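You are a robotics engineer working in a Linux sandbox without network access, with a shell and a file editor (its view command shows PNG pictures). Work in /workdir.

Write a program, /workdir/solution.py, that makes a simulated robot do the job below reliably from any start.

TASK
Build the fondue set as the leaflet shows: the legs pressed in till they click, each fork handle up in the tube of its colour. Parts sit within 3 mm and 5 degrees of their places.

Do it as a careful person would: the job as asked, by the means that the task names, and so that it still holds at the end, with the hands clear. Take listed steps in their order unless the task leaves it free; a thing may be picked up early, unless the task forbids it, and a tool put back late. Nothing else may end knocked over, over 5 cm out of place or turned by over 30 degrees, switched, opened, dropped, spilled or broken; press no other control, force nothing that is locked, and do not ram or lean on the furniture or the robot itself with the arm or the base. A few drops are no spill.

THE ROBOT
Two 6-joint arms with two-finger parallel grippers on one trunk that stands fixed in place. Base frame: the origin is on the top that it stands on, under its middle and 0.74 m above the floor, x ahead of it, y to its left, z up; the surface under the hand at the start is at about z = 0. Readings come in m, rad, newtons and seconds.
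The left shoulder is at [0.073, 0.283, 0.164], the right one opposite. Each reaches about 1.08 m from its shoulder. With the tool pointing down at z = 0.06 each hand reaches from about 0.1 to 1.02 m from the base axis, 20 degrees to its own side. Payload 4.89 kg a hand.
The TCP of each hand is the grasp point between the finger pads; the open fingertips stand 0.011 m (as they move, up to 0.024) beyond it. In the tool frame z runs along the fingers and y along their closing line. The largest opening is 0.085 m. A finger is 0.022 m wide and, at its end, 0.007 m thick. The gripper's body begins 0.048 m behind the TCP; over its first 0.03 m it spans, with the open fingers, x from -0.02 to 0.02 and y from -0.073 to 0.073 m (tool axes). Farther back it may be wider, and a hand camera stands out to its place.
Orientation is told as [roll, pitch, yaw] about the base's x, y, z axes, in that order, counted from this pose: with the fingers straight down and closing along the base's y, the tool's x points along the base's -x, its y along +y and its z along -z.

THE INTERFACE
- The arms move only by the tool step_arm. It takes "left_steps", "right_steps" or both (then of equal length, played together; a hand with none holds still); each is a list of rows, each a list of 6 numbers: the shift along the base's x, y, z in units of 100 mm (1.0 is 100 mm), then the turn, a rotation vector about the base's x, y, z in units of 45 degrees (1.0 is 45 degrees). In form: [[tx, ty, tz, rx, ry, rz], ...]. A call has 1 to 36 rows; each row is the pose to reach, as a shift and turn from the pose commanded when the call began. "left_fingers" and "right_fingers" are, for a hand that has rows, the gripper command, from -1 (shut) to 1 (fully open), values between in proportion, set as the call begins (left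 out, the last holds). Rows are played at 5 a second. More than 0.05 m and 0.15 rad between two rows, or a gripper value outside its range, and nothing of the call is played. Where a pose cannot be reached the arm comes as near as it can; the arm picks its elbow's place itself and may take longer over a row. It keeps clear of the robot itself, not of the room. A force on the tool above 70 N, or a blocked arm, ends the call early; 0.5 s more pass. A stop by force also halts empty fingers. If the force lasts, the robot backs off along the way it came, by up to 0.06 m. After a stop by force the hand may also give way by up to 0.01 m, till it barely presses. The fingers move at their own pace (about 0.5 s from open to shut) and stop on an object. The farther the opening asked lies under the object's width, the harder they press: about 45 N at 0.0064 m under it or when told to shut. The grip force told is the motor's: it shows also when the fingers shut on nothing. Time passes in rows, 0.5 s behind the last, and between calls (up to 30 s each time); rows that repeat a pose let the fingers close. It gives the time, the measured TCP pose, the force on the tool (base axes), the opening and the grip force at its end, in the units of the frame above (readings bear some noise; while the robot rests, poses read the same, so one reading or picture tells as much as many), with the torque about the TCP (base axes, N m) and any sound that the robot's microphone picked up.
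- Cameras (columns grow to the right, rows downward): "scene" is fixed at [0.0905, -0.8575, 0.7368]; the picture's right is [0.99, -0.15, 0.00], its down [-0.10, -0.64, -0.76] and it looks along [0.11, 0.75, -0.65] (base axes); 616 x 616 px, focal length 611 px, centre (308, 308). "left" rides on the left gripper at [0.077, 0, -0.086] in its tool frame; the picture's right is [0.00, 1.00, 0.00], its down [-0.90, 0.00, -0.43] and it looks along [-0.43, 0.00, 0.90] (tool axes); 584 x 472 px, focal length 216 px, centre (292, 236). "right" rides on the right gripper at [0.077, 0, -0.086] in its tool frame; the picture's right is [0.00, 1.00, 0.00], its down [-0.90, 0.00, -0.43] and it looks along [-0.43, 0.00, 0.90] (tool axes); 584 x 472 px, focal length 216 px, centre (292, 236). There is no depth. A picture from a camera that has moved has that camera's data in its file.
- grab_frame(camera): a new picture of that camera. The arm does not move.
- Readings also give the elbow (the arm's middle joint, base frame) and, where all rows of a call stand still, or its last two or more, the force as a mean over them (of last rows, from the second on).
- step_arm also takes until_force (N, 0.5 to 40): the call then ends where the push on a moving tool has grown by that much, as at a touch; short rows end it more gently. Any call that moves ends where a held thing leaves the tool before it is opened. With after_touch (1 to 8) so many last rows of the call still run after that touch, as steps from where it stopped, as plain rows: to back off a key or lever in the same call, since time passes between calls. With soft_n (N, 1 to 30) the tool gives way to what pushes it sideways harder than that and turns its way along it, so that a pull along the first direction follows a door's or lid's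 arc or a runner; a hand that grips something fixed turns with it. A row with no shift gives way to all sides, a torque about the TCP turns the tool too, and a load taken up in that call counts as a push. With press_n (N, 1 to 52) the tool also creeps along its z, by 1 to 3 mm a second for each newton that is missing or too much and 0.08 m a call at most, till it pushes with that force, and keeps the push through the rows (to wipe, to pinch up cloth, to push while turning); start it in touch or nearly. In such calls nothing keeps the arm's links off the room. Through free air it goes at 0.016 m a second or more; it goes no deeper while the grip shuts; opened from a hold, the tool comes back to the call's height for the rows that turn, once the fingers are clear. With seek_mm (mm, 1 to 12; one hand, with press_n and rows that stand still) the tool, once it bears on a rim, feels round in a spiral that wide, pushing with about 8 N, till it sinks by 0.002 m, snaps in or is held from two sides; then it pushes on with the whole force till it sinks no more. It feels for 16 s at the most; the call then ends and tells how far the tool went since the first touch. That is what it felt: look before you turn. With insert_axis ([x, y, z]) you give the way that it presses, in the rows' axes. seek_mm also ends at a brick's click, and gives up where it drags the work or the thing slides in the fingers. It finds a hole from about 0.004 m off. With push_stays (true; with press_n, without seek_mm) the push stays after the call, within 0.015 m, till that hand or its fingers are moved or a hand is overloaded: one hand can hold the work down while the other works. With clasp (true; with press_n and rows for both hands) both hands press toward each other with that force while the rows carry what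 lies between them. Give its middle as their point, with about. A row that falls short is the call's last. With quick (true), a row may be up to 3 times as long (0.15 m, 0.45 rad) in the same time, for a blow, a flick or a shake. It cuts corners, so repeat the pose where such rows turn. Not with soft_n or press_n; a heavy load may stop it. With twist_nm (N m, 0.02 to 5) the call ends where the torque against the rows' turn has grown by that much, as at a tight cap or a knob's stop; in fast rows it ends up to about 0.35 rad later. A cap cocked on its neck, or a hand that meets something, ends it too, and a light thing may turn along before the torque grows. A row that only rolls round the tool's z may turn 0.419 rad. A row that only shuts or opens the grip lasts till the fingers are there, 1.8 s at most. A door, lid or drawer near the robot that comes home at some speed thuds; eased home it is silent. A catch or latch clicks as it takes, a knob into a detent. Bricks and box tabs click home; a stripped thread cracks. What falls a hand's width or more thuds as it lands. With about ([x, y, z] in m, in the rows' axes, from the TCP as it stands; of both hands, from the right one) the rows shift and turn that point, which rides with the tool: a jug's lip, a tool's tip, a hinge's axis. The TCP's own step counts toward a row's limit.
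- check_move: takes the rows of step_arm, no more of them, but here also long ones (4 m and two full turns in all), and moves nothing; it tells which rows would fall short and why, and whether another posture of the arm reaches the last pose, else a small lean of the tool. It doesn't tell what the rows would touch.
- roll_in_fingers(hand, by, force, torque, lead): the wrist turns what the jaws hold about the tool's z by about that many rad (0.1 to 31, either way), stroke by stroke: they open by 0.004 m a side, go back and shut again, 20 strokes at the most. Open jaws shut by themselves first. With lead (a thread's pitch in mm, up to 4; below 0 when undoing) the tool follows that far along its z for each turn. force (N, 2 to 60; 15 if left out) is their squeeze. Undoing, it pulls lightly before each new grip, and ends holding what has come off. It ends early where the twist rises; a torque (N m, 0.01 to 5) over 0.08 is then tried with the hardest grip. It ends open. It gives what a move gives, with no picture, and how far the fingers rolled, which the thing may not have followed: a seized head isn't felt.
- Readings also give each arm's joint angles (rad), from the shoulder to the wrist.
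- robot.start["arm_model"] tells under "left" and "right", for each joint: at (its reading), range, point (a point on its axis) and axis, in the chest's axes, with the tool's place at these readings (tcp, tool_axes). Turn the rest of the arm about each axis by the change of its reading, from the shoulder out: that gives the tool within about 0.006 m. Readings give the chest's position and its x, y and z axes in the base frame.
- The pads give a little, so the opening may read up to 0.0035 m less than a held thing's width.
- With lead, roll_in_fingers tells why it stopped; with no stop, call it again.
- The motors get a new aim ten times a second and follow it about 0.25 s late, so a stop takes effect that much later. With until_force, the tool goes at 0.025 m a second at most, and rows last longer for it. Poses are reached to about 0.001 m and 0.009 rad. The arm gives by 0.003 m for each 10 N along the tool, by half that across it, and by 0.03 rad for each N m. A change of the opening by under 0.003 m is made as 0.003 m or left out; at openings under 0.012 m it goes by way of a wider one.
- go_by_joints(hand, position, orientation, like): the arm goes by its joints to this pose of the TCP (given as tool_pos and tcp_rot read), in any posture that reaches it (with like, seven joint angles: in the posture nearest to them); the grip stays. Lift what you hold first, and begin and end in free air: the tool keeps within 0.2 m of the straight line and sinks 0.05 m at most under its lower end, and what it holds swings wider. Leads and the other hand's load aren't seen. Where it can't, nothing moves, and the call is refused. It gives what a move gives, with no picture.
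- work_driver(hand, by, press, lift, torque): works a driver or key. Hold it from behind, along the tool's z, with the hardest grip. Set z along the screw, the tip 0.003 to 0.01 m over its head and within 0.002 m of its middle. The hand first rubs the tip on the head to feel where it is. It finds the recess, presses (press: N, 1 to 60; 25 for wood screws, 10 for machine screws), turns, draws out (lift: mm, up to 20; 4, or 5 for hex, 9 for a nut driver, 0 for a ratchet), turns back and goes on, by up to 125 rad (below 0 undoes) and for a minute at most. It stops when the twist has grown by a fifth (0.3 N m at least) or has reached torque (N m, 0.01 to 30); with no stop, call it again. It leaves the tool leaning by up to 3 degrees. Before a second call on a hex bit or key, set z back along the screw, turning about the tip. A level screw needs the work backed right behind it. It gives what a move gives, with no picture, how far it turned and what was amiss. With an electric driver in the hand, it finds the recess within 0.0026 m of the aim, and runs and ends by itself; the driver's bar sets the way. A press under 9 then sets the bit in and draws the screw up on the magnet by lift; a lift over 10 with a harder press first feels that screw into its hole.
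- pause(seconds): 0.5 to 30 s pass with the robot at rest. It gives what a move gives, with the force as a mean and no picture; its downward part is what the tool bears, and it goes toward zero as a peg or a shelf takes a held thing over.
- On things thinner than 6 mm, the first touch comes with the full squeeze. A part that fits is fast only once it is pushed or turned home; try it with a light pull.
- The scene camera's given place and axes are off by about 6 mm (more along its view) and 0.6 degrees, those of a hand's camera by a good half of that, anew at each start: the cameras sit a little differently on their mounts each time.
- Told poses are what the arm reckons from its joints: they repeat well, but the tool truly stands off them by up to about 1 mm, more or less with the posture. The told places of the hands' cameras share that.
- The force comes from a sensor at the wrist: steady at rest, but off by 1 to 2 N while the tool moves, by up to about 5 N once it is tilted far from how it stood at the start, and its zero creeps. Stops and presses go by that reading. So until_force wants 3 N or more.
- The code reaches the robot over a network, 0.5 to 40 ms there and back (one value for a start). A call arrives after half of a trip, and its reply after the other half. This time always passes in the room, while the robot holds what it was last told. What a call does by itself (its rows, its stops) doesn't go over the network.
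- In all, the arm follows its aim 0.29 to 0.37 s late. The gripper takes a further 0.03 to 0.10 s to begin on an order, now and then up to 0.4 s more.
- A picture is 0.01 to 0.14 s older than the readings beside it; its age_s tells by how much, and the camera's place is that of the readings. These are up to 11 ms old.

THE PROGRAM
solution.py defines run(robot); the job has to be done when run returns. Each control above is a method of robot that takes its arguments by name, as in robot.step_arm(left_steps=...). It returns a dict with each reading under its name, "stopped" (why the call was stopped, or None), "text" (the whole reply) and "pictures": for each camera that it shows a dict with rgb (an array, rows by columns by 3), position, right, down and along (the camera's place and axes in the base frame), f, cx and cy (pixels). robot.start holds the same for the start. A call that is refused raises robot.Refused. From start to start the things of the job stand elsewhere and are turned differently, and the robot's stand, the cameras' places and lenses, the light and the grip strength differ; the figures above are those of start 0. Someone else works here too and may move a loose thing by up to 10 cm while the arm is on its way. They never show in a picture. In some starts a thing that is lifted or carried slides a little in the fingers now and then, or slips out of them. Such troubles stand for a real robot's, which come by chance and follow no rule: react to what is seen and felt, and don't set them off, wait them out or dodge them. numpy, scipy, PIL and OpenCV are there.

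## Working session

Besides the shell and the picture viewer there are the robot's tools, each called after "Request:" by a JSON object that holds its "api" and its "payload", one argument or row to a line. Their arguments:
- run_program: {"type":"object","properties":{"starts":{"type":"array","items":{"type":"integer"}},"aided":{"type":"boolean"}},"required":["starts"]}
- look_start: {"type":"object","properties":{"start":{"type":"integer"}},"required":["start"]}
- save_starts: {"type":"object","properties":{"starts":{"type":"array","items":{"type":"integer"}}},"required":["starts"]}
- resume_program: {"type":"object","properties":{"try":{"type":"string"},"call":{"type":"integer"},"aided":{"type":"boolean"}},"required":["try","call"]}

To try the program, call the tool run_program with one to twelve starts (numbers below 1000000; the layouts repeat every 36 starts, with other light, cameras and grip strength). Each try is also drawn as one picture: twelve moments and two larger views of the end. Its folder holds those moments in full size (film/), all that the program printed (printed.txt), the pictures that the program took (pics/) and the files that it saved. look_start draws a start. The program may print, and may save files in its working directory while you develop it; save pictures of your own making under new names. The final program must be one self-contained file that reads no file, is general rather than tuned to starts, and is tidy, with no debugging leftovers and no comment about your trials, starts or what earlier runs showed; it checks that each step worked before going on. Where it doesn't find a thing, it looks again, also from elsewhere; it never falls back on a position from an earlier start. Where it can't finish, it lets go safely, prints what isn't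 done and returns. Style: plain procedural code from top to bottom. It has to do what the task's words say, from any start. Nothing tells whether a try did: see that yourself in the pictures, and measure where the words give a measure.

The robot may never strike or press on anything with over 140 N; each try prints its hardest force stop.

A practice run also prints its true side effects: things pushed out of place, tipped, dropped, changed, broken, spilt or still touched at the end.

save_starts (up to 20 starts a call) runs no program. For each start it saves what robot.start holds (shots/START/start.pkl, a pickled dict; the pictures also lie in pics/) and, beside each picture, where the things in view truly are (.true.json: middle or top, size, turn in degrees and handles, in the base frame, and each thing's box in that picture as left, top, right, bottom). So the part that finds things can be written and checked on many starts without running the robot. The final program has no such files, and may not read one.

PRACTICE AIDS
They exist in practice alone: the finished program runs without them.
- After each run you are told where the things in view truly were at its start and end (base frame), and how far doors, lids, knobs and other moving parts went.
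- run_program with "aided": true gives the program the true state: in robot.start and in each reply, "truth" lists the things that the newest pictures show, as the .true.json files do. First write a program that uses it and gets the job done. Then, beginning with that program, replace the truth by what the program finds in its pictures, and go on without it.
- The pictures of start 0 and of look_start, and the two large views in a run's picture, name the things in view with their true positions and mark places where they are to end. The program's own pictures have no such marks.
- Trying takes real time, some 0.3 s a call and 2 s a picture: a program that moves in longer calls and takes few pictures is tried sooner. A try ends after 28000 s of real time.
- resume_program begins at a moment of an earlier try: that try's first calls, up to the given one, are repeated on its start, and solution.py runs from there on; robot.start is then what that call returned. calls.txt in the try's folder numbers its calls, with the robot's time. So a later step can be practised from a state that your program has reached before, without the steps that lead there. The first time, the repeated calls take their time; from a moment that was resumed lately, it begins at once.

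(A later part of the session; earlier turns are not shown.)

```bash
cd /workdir; wc -l dev/src/*.py; awk 'length>120 {print FILENAME":"FNR": "$0}' dev/src/*.py | wc -l
```

```text
   98 dev/src/10_geometry.py
   66 dev/src/15_parts.py
  142 dev/src/20_arm.py
  126 dev/src/30_plan.py
  107 dev/src/40_move.py
   95 dev/src/50_outlines.py
  179 dev/src/52_vision.py
  320 dev/src/54_find.py
  175 dev/src/60_grasp.py
  101 dev/src/70_survey.py
  239 dev/src/80_work.py
   75 dev/src/90_run.py
 1723 total
81
```

```bash
cd /workdir; cat dev/src/10_geometry.py dev/src/15_parts.py dev/src/20_arm.py
```

```text
"""Builds the fondue set: burner, legs, ring, pot and forks go onto the board in the leaflet's order.

Lengths are in metres, poses are 4 x 4 matrices in the base frame, and a part's own frame has its
origin in the middle of its underside.
"""
import cv2
import numpy as np
from scipy.ndimage import gaussian_filter1d, map_coordinates
from scipy.optimize import least_squares
from scipy.spatial.transform import Rotation

HANDS = ("left", "right")
OTHER = {"left": "right", "right": "left"}
DOWNWARD = np.diag([-1.0, 1.0, -1.0, 1.0])
FULL_GAP = 0.085

# What the program knows while it runs; start_up() fills it.
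state = {}


# ---------------------------------------------------------------- poses

def shift(x=0.0, y=0.0, z=0.0):
    pose = np.eye(4)
    pose[:3, 3] = x, y, z
    return pose


def turn(axis, angle):
    i, j = {"x": (1, 2), "y": (2, 0), "z": (0, 1)}[axis]
    pose = np.eye(4)
    pose[i, i] = pose[j, j] = np.cos(angle)
    pose[j, i], pose[i, j] = np.sin(angle), -np.sin(angle)
    return pose


def flat_pose(x, y, yaw=0.0, z=0.0):
    return shift(x, y, z) @ turn("z", yaw)


def small_pose(values):
    """The pose for a shift and a rotation vector, given as six numbers."""
    pose = shift(*values[:3])
    pose[:3, :3] = Rotation.from_rotvec(values[3:6]).as_matrix()
    return pose


def raised(pose, height):
    return shift(z=height) @ pose


def inverse(pose):
    return np.linalg.inv(pose)


def apply(pose, points):
    return np.asarray(points) @ pose[:3, :3].T + pose[:3, 3]


def yaw_of(pose):
    return np.arctan2(pose[1, 0], pose[0, 0])


def lean_of(pose):
    return np.arccos(np.clip(pose[2, 2], -1, 1))


def lying(pose):
    return lean_of(pose) > 0.7


def upside_down(pose):
    return lean_of(pose) > 2.4


def apart(a, b):
    """The level distance between two poses."""
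    return np.linalg.norm(a[:2, 3] - b[:2, 3])


def turn_between(a, b):
    return Rotation.from_matrix(b[:3, :3] @ a[:3, :3].T).as_rotvec()


def grid(low, high, step):
    """Level shifts that fill the rectangle between two corners."""
    xs, ys = (np.arange(low[k], high[k] + step / 2, step) for k in (0, 1))
    return np.stack(np.meshgrid(xs, ys, [0.0]), -1).reshape(-1, 3)


def unit(vectors):
    return vectors / (np.linalg.norm(vectors, axis=-1, keepdims=True) + 1e-12)


def wrapped(angle, period=2 * np.pi):
    return (angle + period / 2) % period - period / 2


# ---------------------------------------------------------------- the parts

# Outer radius and height of each kind of part.
SIZE = {"cup": (0.028, 0.024), "tin": (0.0235, 0.032), "crown": (0.028, 0.017), "leg": (0.007, 0.098),
        "ring": (0.076, 0.010), "pot": (0.067, 0.070), "fork": (0.0065, 0.185)}
# Height of the middle of each kind's thickest part.
BULK = {"cup": 0.012, "tin": 0.016, "crown": 0.008, "leg": 0.044, "ring": 0.005, "pot": 0.035, "fork": 0.148}
BOARD_HALF, BOARD_TOP = (0.1248, 0.0923), 0.0163
THIRDS = np.radians([90, 210, 330])
SOCKETS = 0.066 * np.stack([np.cos(THIRDS), np.sin(THIRDS)], -1)
SOCKET_RADIUS, SOCKET_TOP = 0.0114, 0.0355
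COLLAR_RADIUS, COLLAR_TOP = 0.033, 0.0234
TUBES = {"red": (-0.105, -0.072), "green": (-0.105, 0.072), "blue": (0.105, -0.072), "yellow": (0.105, 0.072)}
TUBE_RADIUS, TUBE_TOP = 0.0082, 0.0713
RING_INNER = 0.056
RACK_RADIUS, RACK_TOP, RACK_FLOOR = 0.037, 0.032, 0.008
LEAFLET_TOP, LEAFLET_SLOPE = 0.28, 0.3
LEGS = ("first leg", "second leg", "third leg")
FORKS = tuple(colour + " fork" for colour in TUBES)
RODS = LEGS + FORKS
DRUMS = ("cup", "tin", "crown")
PARTS = ("pot", "ring", "tin", "crown", "cup", *FORKS, *LEGS)

# Height of each part's underside when it is in its place.
SEAT = {"cup": 0.016, "tin": 0.020, "crown": 0.040, "leg": 0.016, "ring": 0.104, "pot": 0.102, "fork": 0.016}


def kind_of(name):
    return name.split()[-1]


def blocks_of(name, pose):
    """Upright blocks (x, y, yaw, half length, half width, rounding, top) that enclose a thing."""
    kind, yaw = kind_of(name), yaw_of(pose)

    def block(spot, length, width, rounding, top):
        return [*apply(pose, [*spot, 0.0])[:2], yaw, length, width, rounding, pose[2, 3] + top]

    if kind == "board":
        return ([block((0, 0), *BOARD_HALF, 0, BOARD_TOP), block((0, 0), 0, 0, COLLAR_RADIUS, COLLAR_TOP)]
                + [block(spot, 0, 0, SOCKET_RADIUS, SOCKET_TOP) for spot in SOCKETS]
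                + [block(spot, 0, 0, TUBE_RADIUS, TUBE_TOP) for spot in TUBES.values()])
    if kind == "rack":
        return [block((0, 0), 0, 0, RACK_RADIUS, RACK_TOP - RACK_FLOOR)]
    if kind == "leaflet":
        return [block((0.15 + LEAFLET_SLOPE * top, 0), 0.15, 1.0, 0, top) for top in np.linspace(0.04, LEAFLET_TOP, 5)]
    radius, height = SIZE[kind]
    if lying(pose):
        middle = apply(pose, [0, 0, height / 2])
        length, rise = height / 2 * np.sin(lean_of(pose)), height / 2 * abs(pose[2, 2])
        return [[*middle[:2], np.arctan2(pose[1, 2], pose[0, 2]), length, 0, radius, middle[2] + rise + radius]]
    handles = [block((0, 0), 0.088, 0.018, 0, 0.062)] if kind == "pot" else []
    return [block((0, 0), 0, 0, radius, height)] + handles


def balls_of(kind):
    """Balls (x, y, z, radius) that fill a part, in its own frame."""
    radius, height = SIZE[kind]
    if kind in ("leg", "fork"):
        return np.array([[0, 0, z, radius] for z in np.arange(radius, height, 0.015)])
    size = min(height / 2, radius) + 0.004
    balls = [[(radius - size + 0.004) * np.cos(a), (radius - size + 0.004) * np.sin(a), height / 2, size]
             for a in np.linspace(0, 2 * np.pi, 24 if kind == "ring" else 8, endpoint=False)]
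    return np.array(balls + ([[x, 0, 0.055, 0.02] for x in (-0.075, 0.075)] if kind == "pot" else []))


# ---------------------------------------------------------------- the arms' shape

# A posture is (swing of the first joint, forward reach of the wrist, height of the TCP, pitch of
# the wrist, fifth joint, sixth joint). The left arm is the mirror image of the right one.
SHOULDER_HEIGHT, UPPER_ARM, FOREARM = 0.164, 0.425, 0.392
SIDE_OFFSET, WRIST_LINK, WRIST_TO_TCP = 0.134, 0.100, 0.242
UP = np.array([0.0, 0.0, 1.0])
TRUNK = np.array([[0.0, 0.0, 0.025, 0.052], [0.0, 0.0, 0.07, 0.045], [0.04, 0.0, 0.09, 0.035], [-0.12, 0.0, 0.97, 0.17]]
                 + [[-0.01 - 0.012 * k, 0.0, 0.11 + 0.05 * k, max(0.033, 0.004 * k)] for k in range(19)])


def mirror_of(hand):
    return np.array([1.0, -1.0 if hand == "left" else 1.0, 1.0])


def dot(a, b):
    return (a * b).sum(-1)


def swing_axes(swing):
    zero = np.zeros_like(swing)
    return np.stack([np.cos(swing), np.sin(swing), zero], -1), np.stack([-np.sin(swing), np.cos(swing), zero], -1)


def postures_of(hand, poses):
    """The postures that give these tool poses; NaN where the wrist would be too near the base."""
    poses, mirror = np.reshape(poses, (-1, 4, 4)), mirror_of(hand)
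    tool_x, tool_z = poses[:, :3, 0] * mirror, poses[:, :3, 2] * mirror
    wrist = (poses[:, :3, 3] - state["base"][hand]) * mirror - WRIST_TO_TCP * tool_z
    radius = np.hypot(wrist[:, 0], wrist[:, 1])
    radius = np.where(radius > SIDE_OFFSET + 0.015, radius, np.nan)
    swing = wrapped(np.arctan2(wrist[:, 1], wrist[:, 0]) - np.arcsin(SIDE_OFFSET / radius))
    ahead, side = swing_axes(swing)
    pitch = np.arctan2(-dot(tool_z, ahead), -tool_z[:, 2])
    link = np.cos(pitch)[:, None] * ahead - np.sin(pitch)[:, None] * UP
    sixth = np.arctan2(-dot(tool_x, np.cross(tool_z, link)), -dot(tool_x, link))
    fifth = np.arccos(np.clip(dot(tool_z, side), -1, 1))
    return np.stack([swing, np.sqrt(radius ** 2 - SIDE_OFFSET ** 2), poses[:, 2, 3], pitch, fifth, sixth], -1)


def posture_at(joints):
    """The posture that these joint angles give, whichever way round the shoulder and the wrist are."""
    swing, lift, _, bend, wrist, fifth, sixth = joints
    pitch = lift + bend - wrist
    reach = UPPER_ARM * np.sin(lift) + FOREARM * np.sin(lift + bend) + WRIST_LINK * np.cos(pitch)
    height = SHOULDER_HEIGHT + UPPER_ARM * np.cos(lift) + FOREARM * np.cos(lift + bend) - WRIST_LINK * np.sin(pitch)
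    return np.array([swing, reach, height - WRIST_TO_TCP * np.sin(fifth) * np.cos(pitch), pitch, fifth, sixth])


def skeleton(hand, postures):
    """Tool poses, points and axes along the arm, and whether the joints allow each posture."""
    swing, reach, height, pitch, fifth, sixth = np.reshape(postures, (-1, 6)).T[:, :, None]
    ahead, side = swing_axes(swing[:, 0])
    link = np.cos(pitch) * ahead - np.sin(pitch) * UP
    tool_z = -np.sin(fifth) * (np.sin(pitch) * ahead + np.cos(pitch) * UP) + np.cos(fifth) * side
    tool_x = -np.cos(sixth) * link - np.sin(sixth) * np.cross(tool_z, link)
    wrist = reach * ahead + (height - WRIST_TO_TCP * tool_z[:, 2:]) * UP
    forearm_end = wrist - WRIST_LINK * link
    forward, rise = dot(forearm_end, ahead), forearm_end[:, 2] - SHOULDER_HEIGHT
    bend = np.arccos(np.clip((forward ** 2 + rise ** 2 - UPPER_ARM ** 2 - FOREARM ** 2) / (2 * UPPER_ARM * FOREARM), -1, 1))
    lift = np.arctan2(forward, rise) - np.arctan2(FOREARM * np.sin(bend), UPPER_ARM + FOREARM * np.cos(bend))
    elbow = UPPER_ARM * (np.sin(lift)[:, None] * ahead + np.cos(lift)[:, None] * UP) + SHOULDER_HEIGHT * UP
    allowed = ((abs(swing[:, 0]) < 2.85) & (lift > -1.5) & (bend > 0.3) & (bend < 2.78)
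               & (lift + bend - pitch[:, 0] > -1.0) & (abs(fifth[:, 0] - np.pi / 2) < 1.1) & (abs(sixth[:, 0]) < 2.9))
    mirror, base = mirror_of(hand), state["base"][hand]
    tool_x, tool_z, side = tool_x * mirror, tool_z * mirror, side * mirror
    wrist = wrist * mirror + base + SIDE_OFFSET * side
    poses = np.tile(np.eye(4), (len(wrist), 1, 1))
    poses[:, :3] = np.stack([tool_x, np.cross(tool_z, tool_x), tool_z, wrist + WRIST_TO_TCP * tool_z], -1)
    return {"poses": poses, "allowed": allowed, "side": side, "link": link * mirror, "wrist": wrist,
            "shoulder": np.tile(base + SHOULDER_HEIGHT * UP, (len(wrist), 1)), "elbow": elbow * mirror + base,
            "forearm_end": forearm_end * mirror + base}


def fingertip_reach(gap):
    """How far the fingertips stand beyond the TCP at this opening."""
    return 0.011 + 0.05715 * (np.cos(np.arcsin(gap / 0.1143 - 0.1045)) - 0.769)


def hand_balls(gap):
    """The gripper and its camera as balls (x, y, z, radius) in the tool frame."""
    tip, half = fingertip_reach(gap), gap / 2
    balls = [[0.0, 0.0, -0.078, 0.03], [0.0, 0.0, -0.11, 0.042], [0.045, 0.0, -0.115, 0.025],
             [0.081, -0.009, -0.097, 0.026], [0.081, 0.009, -0.097, 0.026]]
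    for sign in (-1, 1):
        balls += [[x, sign * (half + 0.0035), tip - back, 0.005] for x in (-0.007, 0.007) for back in (0.005, 0.018)]
        balls += [[0.0, sign * (half + 0.008), tip - 0.037, 0.013], [0.0, sign * (half + 0.014), tip - 0.054, 0.017],
                  [0.0, sign * (0.04 + 0.3 * half), -0.066, 0.021]]
    return np.array(balls)


def ball_row(start, end, count, radius):
    centres = start[:, None] + (end - start)[:, None] * np.linspace(0, 1, count)[None, :, None]
    return np.concatenate([centres, np.full(centres.shape[:2] + (1,), radius)], -1)


def balls_at(poses, balls):
    centres = np.einsum("nij,bj->nbi", poses[:, :3, :3], balls[:, :3]) + poses[:, None, :3, 3]
    return np.concatenate([centres, np.tile(balls[None, :, 3:], (len(poses), 1, 1))], -1)


def arm_balls(arm, gap):
    """Balls round the arm's near part, its forearm, and its wrist and hand, for each posture."""
    shoulder, elbow, side, end, wrist = arm["shoulder"], arm["elbow"], arm["side"], arm["forearm_end"], arm["wrist"]
    tool_z = arm["poses"][:, :3, 2]
    near = [ball_row(shoulder - 0.15 * UP, shoulder - 0.15 * UP, 1, 0.078),
            ball_row(shoulder - 0.1 * UP, shoulder + 0.015 * UP, 4, 0.063),
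            ball_row(shoulder + 0.05 * side, shoulder + 0.162 * side, 5, 0.064),
            ball_row(shoulder + 0.138 * side, elbow + 0.138 * side, 11, 0.052)]
    middle = [ball_row(elbow + 0.16 * side, elbow, 4, 0.064), ball_row(elbow, end, 9, 0.046)]
    far = [ball_row(end - 0.015 * side, end + 0.13 * side, 5, 0.044),
           ball_row(wrist - 0.125 * arm["link"], wrist, 4, 0.044),
           ball_row(wrist - 0.025 * tool_z, wrist + 0.09 * tool_z, 4, 0.044), balls_at(arm["poses"], hand_balls(gap))]
    return [np.concatenate(rows, 1) for rows in (near, middle, far)]


def shoulder_balls(arm):
    """The shoulder's housing and the root of the upper arm sweep low over the table, so they get a wide berth there."""
    shoulder, side = arm["shoulder"], arm["side"]
    return np.concatenate([ball_row(shoulder + 0.05 * side, shoulder + 0.15 * side, 5, 0.085),
                           ball_row(shoulder + 0.14 * side, 0.7 * shoulder + 0.3 * arm["elbow"] + 0.14 * side, 5, 0.087)[:, 1:]], 1)


def ball_gaps(balls, others):
    """For each posture, the least distance between two sets of balls."""
    balls, others = balls.astype(np.float32), others.astype(np.float32)
    cross = balls[..., :3] @ np.swapaxes(others[..., :3], -1, -2)
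    squares = dot(balls[..., :3], balls[..., :3])[..., :, None] + dot(others[..., :3], others[..., :3])[..., None, :]
    return (np.sqrt(np.maximum(squares - 2 * cross, 0)) - balls[..., :, None, 3] - others[..., None, :, 3]).min((-1, -2))


def block_gaps(balls, blocks):
    """The least distance to upright blocks (x, y, yaw, half length, half width, rounding, top)."""
    balls = balls.astype(np.float32)
    x, y, yaw, length, width, rounding, top = np.transpose(blocks).astype(np.float32)
    dx, dy = balls[..., 0, None] - x, balls[..., 1, None] - y
    along = np.maximum(abs(dx * np.cos(yaw) + dy * np.sin(yaw)) - length, 0)
    across = np.maximum(abs(dy * np.cos(yaw) - dx * np.sin(yaw)) - width, 0)
    level = np.maximum(np.sqrt(along ** 2 + across ** 2) - rounding, 0)
    return (np.sqrt((level ** 2 + np.maximum(balls[..., 2, None] - top, 0) ** 2).min(-1)) - balls[..., 3]).min(-1)
```

```bash
cd /workdir; cat dev/src/30_plan.py dev/src/40_move.py dev/src/50_outlines.py
```

```text
# ---------------------------------------------------------------- clearance and routes

CRUISING_HEIGHT = 0.24


def table_blocks(without=()):
    blocks = [block for name, pose in state["where"].items() if name not in without for block in blocks_of(name, pose)]
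    return np.array(blocks + [[0, 0, 0, 2, 2, 0, 0]])


def posture_now(hand):
    return postures_of(hand, state["aim"][hand])[0]


def body_of(hand, posture):
    return np.concatenate(arm_balls(skeleton(hand, posture), FULL_GAP), 1)[0]


def clearance(hand, postures, gap, load=None, touching=(), other=None):
    """The room left round the arm in each posture: for the arm as a whole, and for the hand among the things.

    load is (name, its pose in the tool frame). touching names the things that hand and load may touch.
    other is the other arm's posture; without it only that arm's base counts.
    """
    arm = skeleton(hand, np.nan_to_num(postures))
    near, middle, far = arm_balls(arm, gap)
    carried = (load[0],) if load else ()
    among_things = block_gaps(far, table_blocks(carried + tuple(touching)))
    if load:
        load_balls = balls_at(arm["poses"] @ load[1], balls_of(kind_of(load[0])))
        far = np.concatenate([far, load_balls], 1)
        if not touching:
            among_things = np.minimum(among_things, block_gaps(load_balls, table_blocks(carried)))
    others = body_of(OTHER[hand], posture_now(OTHER[hand]) if other is None else other)
    whole = np.concatenate([near, middle, far], 1)
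    room = np.min([block_gaps(np.concatenate([shoulder_balls(arm), near[:, 10:], middle], 1), table_blocks(carried)) - 0.002,
                   ball_gaps(far, near) - 0.008, ball_gaps(far[:, 13:], middle) - 0.008,
                   ball_gaps(whole, TRUNK) - 0.008, ball_gaps(whole, others[:5] if other is None else others) - 0.02], 0)
    return np.where(arm["allowed"] & np.isfinite(postures).all(-1).reshape(-1), room, -1.0), among_things


def between(corners):
    """Postures along straight pieces through these postures, finely spaced."""
    pieces = []
    for a, b in zip(corners, corners[1:]):
        change = abs(b - a)
        way = np.linalg.norm([change[0] * (max(a[1], b[1]) + 0.15), change[1], change[2]]) + 0.25 * change[3:5].sum()
        pieces.append(np.linspace(a, b, int(max(way / 0.021, change[[0, 3, 4, 5]].sum() / 0.13)) + 2)[1:])
    return np.concatenate([[corners[0]]] + pieces)


def find_route(hand, start, goal, gap, load=None, other=None):
    """Postures from start to goal, as low as the things on the table allow; None if there is no way."""
    (low, high), top = free_swing(hand), max(start[2], goal[2])
    if load is None and abs(goal - start)[:2].max() > 0.06:
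        top = max(top, CRUISING_HEIGHT)
    if not low <= goal[0] <= high:
        return None
    for height in top + np.array([0.0, 0.04, 0.09, 0.15, 0.22, 0.3]):
        for limits in ((0.0, 1.0), (0.3, 0.72), (0.3, 0.4)):
            aloft = np.array([start, goal])
            aloft[:, 1], aloft[:, 2] = np.clip(aloft[:, 1], *limits), height
            route = between([start, *aloft, goal])
            room, among_things = clearance(hand, route, gap, load, other=other)
            if room[1:].min() >= min(0, max(room[0], -0.03)) - 1e-4 and among_things.min() >= min(0.02, *among_things[[0, -1]]) - 0.001:
                return route
    return None


def free_swing(hand, margin=0.0):
    """The range that the first joint can turn through before the shoulder meets something, less a margin where there is room."""
    now = posture_now(hand)[0]
    if not state["where"]:
        return now - 0.002, now + 0.002
    swings = np.append(np.arange(-2.84, 2.85, 0.02), now)
    postures = np.array([[swing, 0.5, 0.4, 0, np.pi / 2, 0] for swing in swings])
    gaps = block_gaps(shoulder_balls(skeleton(hand, postures)), table_blocks(state["held"]))
    blocked = swings[(gaps < min(0.002, gaps[-1] - 0.0002)) & (abs(swings - now) > 0.02)]
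    low, high = max([-2.85, *blocked[blocked < now]]), min([2.85, *blocked[blocked > now]])
    margin = min(margin, (high - low) / 2)
    return low + margin, high - margin


def waiting_postures(hand):
    """Raised postures in which an arm can wait, the handiest first."""
    now = posture_now(hand)
    swings = np.unique(np.clip(np.radians(np.arange(-150, 151, 15)), *free_swing(hand, 0.12)))
    postures = np.array([[swing, reach, height, 0, np.pi / 2, np.clip(now[5], -1.5, 1.5)]
                         for swing in swings for reach, height in ((0.36, 0.36), (0.52, 0.42), (0.22, 0.5), (0.2, 0.64))])
    return postures[np.argsort(abs(postures[:, 0] + 0.5) + 0.3 * abs(postures[:, 0] - now[0]) + 3 * postures[:, 2])]


def plan_trip(hand, stops):
    """Plans a visit to each stop in turn; a stop is (poses, finger gap, load), reached at its first pose.

    Gives the route on which the other arm makes room (None if it needn't) and the route to the first stop.
    """
    other, start = OTHER[hand], posture_now(hand)
    routes, swept = [], []
    for poses, gap, load in stops:
        work = postures_of(hand, poses)
        route = find_route(hand, routes[-1][-1] if routes else start, work[0], gap, load) if np.isfinite(work).all() else None
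        if route is None:
            return None
        routes.append(route)
        arm = skeleton(hand, np.concatenate([route[2::2], work]))
        balls = arm_balls(arm, gap) + ([balls_at(arm["poses"] @ load[1], balls_of(kind_of(load[0])))] if load else [])
        swept.append(np.concatenate(balls, 1).reshape(-1, 4))
    swept, route = np.concatenate(swept), routes[0]

    def room_beside(posture):
        return ball_gaps(body_of(other, posture)[5:], swept)

    if room_beside(posture_now(other)) > 0.06:
        return None, route
    waiting = waiting_postures(other)
    waiting = waiting[clearance(other, waiting, FULL_GAP)[0] > 0]
    rooms = np.minimum([room_beside(posture) for posture in waiting], 0.08)
    for k in np.argsort(-rooms, kind="stable")[:6]:
        if rooms[k] > max(0.02, room_beside(posture_now(other)) + 0.005):
            aside = find_route(other, posture_now(other), waiting[k], FULL_GAP, other=start)
            if aside is not None:
                return aside, route
    return (None, route) if room_beside(posture_now(other)) > 0.02 else None


# ---------------------------------------------------------------- moving

def tool_pose(hand):
    reading = state["reading"]
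    pose = shift(*reading[hand + "_tool_pos"])
    pose[:3, :3] = Rotation.from_euler("xyz", reading[hand + "_tcp_rot"]).as_matrix()
    return pose @ DOWNWARD


def gap_of(hand):
    return state["reading"][hand + "_finger_gap"]


def rows_for(hand, poses):
    start = state["aim"][hand]
    return [[float(v) for v in (*(pose[:3, 3] - start[:3, 3]) * 10, *turn_between(start, pose) / (np.pi / 4))]
            for pose in poses]


def blend(a, b, share):
    pose = shift(*(a[:3, 3] + share * (b[:3, 3] - a[:3, 3])))
    pose[:3, :3] = Rotation.from_rotvec(share * turn_between(a, b)).as_matrix() @ a[:3, :3]
    return pose


def play(hand, poses, gap=None, **options):
    """One step_arm call through these poses; tells whether the hand got to the last one."""
    options[hand + "_steps"] = rows_for(hand, poses)
    if gap is not None:
        options[hand + "_fingers"] = float(np.clip(2 * gap / FULL_GAP - 1, -1, 1))
    try:
        reply = state["reading"] = state["robot"].step_arm(**options)
    except state["robot"].Refused:
        return False
    state["clicks"] += sum("snap" in line or "click" in line for line in reply["text"].splitlines() if line.startswith("heard"))
    measured = tool_pose(hand)
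    arrived = (not reply["stopped"] and np.linalg.norm(measured[:3, 3] - poses[-1][:3, 3]) < 0.004
               and np.linalg.norm(turn_between(measured, poses[-1])) < 0.05)
    state["aim"][hand] = blend(poses[-1], measured, 0.4) if arrived and "press_n" not in options else measured
    return arrived


def straight(hand, goal, step=0.03, rest=0, **options):
    """Moves the tool along a straight line, by at most step in each row."""
    start = state["aim"][hand]
    count = max(np.linalg.norm(goal[:3, 3] - start[:3, 3]) / step, np.linalg.norm(turn_between(start, goal)) / 0.1, 1)
    count = min(int(np.ceil(count)), 36 - rest)
    return play(hand, [blend(start, goal, k / count) for k in range(1, count + 1)] + [goal] * rest, **options)


def rise(hand, height, **options):
    return straight(hand, raised(state["aim"][hand], height), **options)


def follow(hand, route, gap=None):
    """Moves the arm along a route of postures and lets it come to rest."""
    poses = list(skeleton(hand, route)["poses"])
    rows, last = [], state["aim"][hand]
    for pose, following in zip(poses, poses[1:]):
        if np.linalg.norm(following[:3, 3] - last[:3, 3]) > 0.044 or np.linalg.norm(turn_between(last, following)) > 0.135:
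            rows.append(pose)
            last = pose
    rows += [poses[-1]] * 2
    calls = -(-len(rows) // 21)
    return all(play(hand, [rows[k] for k in chunk], gap) for chunk in np.array_split(np.arange(len(rows)), calls))


def take_trip(hand, trip, gap=None):
    if trip is None or (trip[0] is not None and not follow(OTHER[hand], trip[0])):
        return False
    return follow(hand, trip[1], gap)


def travel(hand, poses, gap=None, load=None):
    """Takes the hand to the first of these poses, after the other arm has made room for all of them."""
    return take_trip(hand, plan_trip(hand, [(poses, gap_of(hand) if load else FULL_GAP, load)]), gap)


def set_fingers(hand, gap):
    play(hand, [state["aim"][hand]] * 4, gap)


def faces_forward(hand):
    """Whether the arm neither reaches back over its shoulder nor has its wrist flipped; all plans take that for granted."""
    _, reach, _, _, fifth, _ = posture_at(state["reading"][hand + "_joint angles"])
    return reach > 0 and fifth > 0


def unfold(hand):
    """Brings the arm to face forward, high up and in short hops that leave its first joint alone; tells whether that worked."""
    if faces_forward(hand):
        return True
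    rise(hand, 0.15)
    swing, lift, _, bend, wrist, fifth, sixth = state["reading"][hand + "_joint angles"]
    aloft = [swing, -0.2, 0.0, 1.25, max(wrist + 1.05 - lift - bend, -1.0), fifth, sixth]
    for joints in np.linspace(aloft, [swing, -0.2, 0.0, 1.25, 1.05, np.pi / 2, 0.0], 4):
        pose = skeleton(hand, posture_at(joints))["poses"][0] @ DOWNWARD
        angles = Rotation.from_matrix(pose[:3, :3]).as_euler("xyz")
        try:
            state["reading"] = state["robot"].go_by_joints(hand=hand, position=pose[:3, 3].tolist(),
                                                           orientation=angles.tolist(), like=joints.tolist())
        except state["robot"].Refused:
            continue
        state["aim"][hand] = tool_pose(hand)
    return faces_forward(hand)


# ---------------------------------------------------------------- what the parts look like

# An outline is an array with a row for each piece of edge: its point, its direction, two normals that must
# face the camera for it to show, the radius of the rod whose side it is, and the paint on its left.
HUES = {"red": (0, 35), "orange": (14, 40), "yellow": (46, 40), "green": (125, 65), "teal": (188, 40), "blue": (226, 42)}
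PAINTS = ("any", "dark", *HUES)
NOWHERE = np.zeros(3)


def edge_rows(points, directions, paint, first=NOWHERE, second=NOWHERE, radius=0.0):
    columns = np.broadcast_arrays(points, directions, first, second)
    return np.concatenate([*columns, np.tile([radius, PAINTS.index(paint)], (len(points), 1))], 1)


def circle(radius, height, paint, count, spot=(0, 0), hole=False, facing=0, seen_from=1):
    """A level circle. With facing, only the part whose wall faces the camera (1) or away from it (-1)."""
    angles = np.arange(count) * 2 * np.pi / count
    outward = np.stack([np.cos(angles), np.sin(angles), 0 * angles], -1)
    wall = -outward if hole else outward
    return edge_rows([*spot, height] + radius * outward, seen_from * np.cross(UP, wall), paint, seen_from * UP, facing * wall)


def sides(radius, bottom, top, paint, count, spot=(0, 0)):
    points = np.linspace([*spot, bottom], [*spot, top], count + 2)[1:-1]
    return np.concatenate([edge_rows(points, sign * UP, paint, radius=radius) for sign in (1, -1)])


def ends(radius, bottom, top, paint, count, spot=(0, 0), hole=False):
    """The two ends of a drum, as far as they stand against the background."""
    return np.concatenate([circle(radius, top, paint, count, spot, hole, -1), circle(radius, bottom, paint, count, spot, hole, 1),
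                           circle(radius, top, paint, count, spot, hole, 1, -1), circle(radius, bottom, paint, count, spot, hole, -1, -1)])


def line(start, end, paint, count, facing=0):
    direction = unit(np.subtract(end, start))
    return edge_rows(np.linspace(start, end, count + 2)[1:-1], direction, paint, UP, facing * np.cross(direction, UP))


def half_turned(rows):
    return np.concatenate([rows, rows * ([-1, -1, 1] * 4 + [1, 1])])


def tube(colour, spot):
    return [ends(TUBE_RADIUS, BOARD_TOP, TUBE_TOP, colour, 16, spot), sides(TUBE_RADIUS, BOARD_TOP, TUBE_TOP, colour, 8, spot)]


def make_outlines():
    length, width = BOARD_HALF
    collar = [circle(COLLAR_RADIUS, COLLAR_TOP, "yellow", 36), circle(0.0298, COLLAR_TOP, "yellow", 36, hole=True, facing=-1),
              circle(0.0293, BOARD_TOP, "yellow", 36, hole=True, facing=1)]
    board = collar + [half_turned(np.concatenate([
        line((length, 0.01 - width, BOARD_TOP), (length, width - 0.01, BOARD_TOP), "any", 14, -1),
        line((length - 0.01, width, BOARD_TOP), (0.01 - length, width, BOARD_TOP), "any", 18, -1)]))]
    for spot in SOCKETS:
        board += [circle(SOCKET_RADIUS, SOCKET_TOP, "yellow", 20, spot, facing=-1), circle(0.0086, SOCKET_TOP, "dark", 14, spot),
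                  circle(0.0109, BOARD_TOP, "yellow", 14, spot, facing=1)]
    for colour, spot in TUBES.items():
        board += tube(colour, spot)
    cup = [circle(0.0282, 0.0237, "any", 48), circle(0.0253, 0.0237, "any", 48), circle(0.025, 0.0036, "any", 36, hole=True, facing=1)]
    tin = [ends(0.0231, 0.0004, 0.0313, "teal", 36), circle(0.019, 0.0322, "teal", 48, hole=True)]
    crown = [ends(0.0275, 0.0, 0.017, "yellow", 48), ends(0.0078, 0.0143, 0.017, "yellow", 16, hole=True)]
    ring = [ends(0.076, 0.0006, 0.010, "dark", 60), ends(RING_INNER, 0.0006, 0.010, "dark", 48, hole=True)]
    rim = [circle(0.0669, 0.070, "orange", 60, facing=-1), circle(0.0631, 0.070, "orange", 72, hole=True)]
    handle = [(0.068, -0.0174, 0.0605), (0.0875, -0.0174, 0.0605), (0.0875, 0.0174, 0.0605), (0.068, 0.0174, 0.0605)]
    leg = [sides(0.0069, 0.026, 0.088, "dark", 10), circle(0.0069, 0.088, "dark", 24, facing=-1)]
    outlines = {
        "collar": collar, "board": board, "round ring": ring, "round pot": rim,
        "cup face": cup[1:], "tin face": tin[1:], "crown face": crown[1:], "cup": cup, "tin": tin, "crown": crown,
        "lying cup": cup[:2] + [ends(0.0282, 0.0, 0.0237, "any", 36), sides(0.0282, 0.0, 0.0237, "any", 8)],
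        "lying tin": tin + [sides(0.0234, 0.0, 0.032, "teal", 10)], "lying crown": crown + [sides(0.0276, 0.0, 0.017, "yellow", 6)],
        "ring": ring + [circle(0.004, 0.010, "dark", 12, spot) for spot in SOCKETS],
        "pot": rim + [half_turned(np.concatenate([line(a, b, "orange", 6) for a, b in zip(handle, handle[1:])]))],
        "leg": leg + [sides(0.0069, 0.0, 0.026, "dark", 5), circle(0.0066, 0.0, "dark", 16, facing=1)],
        "racked leg": leg + [circle(0.0075, RACK_TOP - RACK_FLOOR, "dark", 16, facing=1)],
        "held leg": [sides(0.0069, 0.03, 0.07, "dark", 6), circle(0.0069, 0.088, "dark", 48, facing=-1)],
        "leg bar": [sides(0.0069, 0.0, 0.088, "dark", 10)],
        "lying leg": [sides(0.0069, 0.0, 0.088, "dark", 10), ends(0.0068, 0.0, 0.088, "dark", 20), sides(0.003, 0.089, 0.098, "any", 4)],
        "leg hole": [circle(0.0075, RACK_TOP - RACK_FLOOR, "dark", 16)], "fork hole": [circle(0.0034, RACK_TOP - RACK_FLOOR, "dark", 16)]}
    for colour in TUBES:
        outlines[colour + " tube"] = tube(colour, (0, 0))
        outlines[colour + " handle"] = [sides(0.0056, 0.125, 0.185, colour, 9), circle(0.006, 0.1838, colour, 20, facing=-1)]
        handle_ends = [circle(0.006, 0.1838, "any", 40, facing=-1), circle(0.0055, 0.115, "any", 20, facing=1)]
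        fork = outlines[colour + " handle"] + handle_ends + [sides(0.0061, 0.115, 0.185, "any", 5), sides(0.0017, 0.056, 0.112, "any", 4)]
        outlines[colour + " fork"] = fork
        outlines["held " + colour + " fork"] = handle_ends + [sides(0.0059, 0.118, 0.15, colour, 6), sides(0.0017, 0.03, 0.112, "any", 5)]
        outlines[colour + " fork bar"] = [sides(0.0056, 0.115, 0.185, colour, 10)]
        outlines["lying " + colour + " fork"] = [sides(0.0059, 0.117, 0.185, colour, 10), ends(0.005, 0.112, 0.1845, colour, 16),
                                                 sides(0.0017, 0.015, 0.11, "any", 8)]
        outlines["racked " + colour + " fork"] = fork + [circle(0.0034, RACK_TOP - RACK_FLOOR, "dark", 24, facing=1)]
    return {name: np.concatenate(pieces).astype(np.float32) for name, pieces in outlines.items()}


OUTLINES = make_outlines()
```

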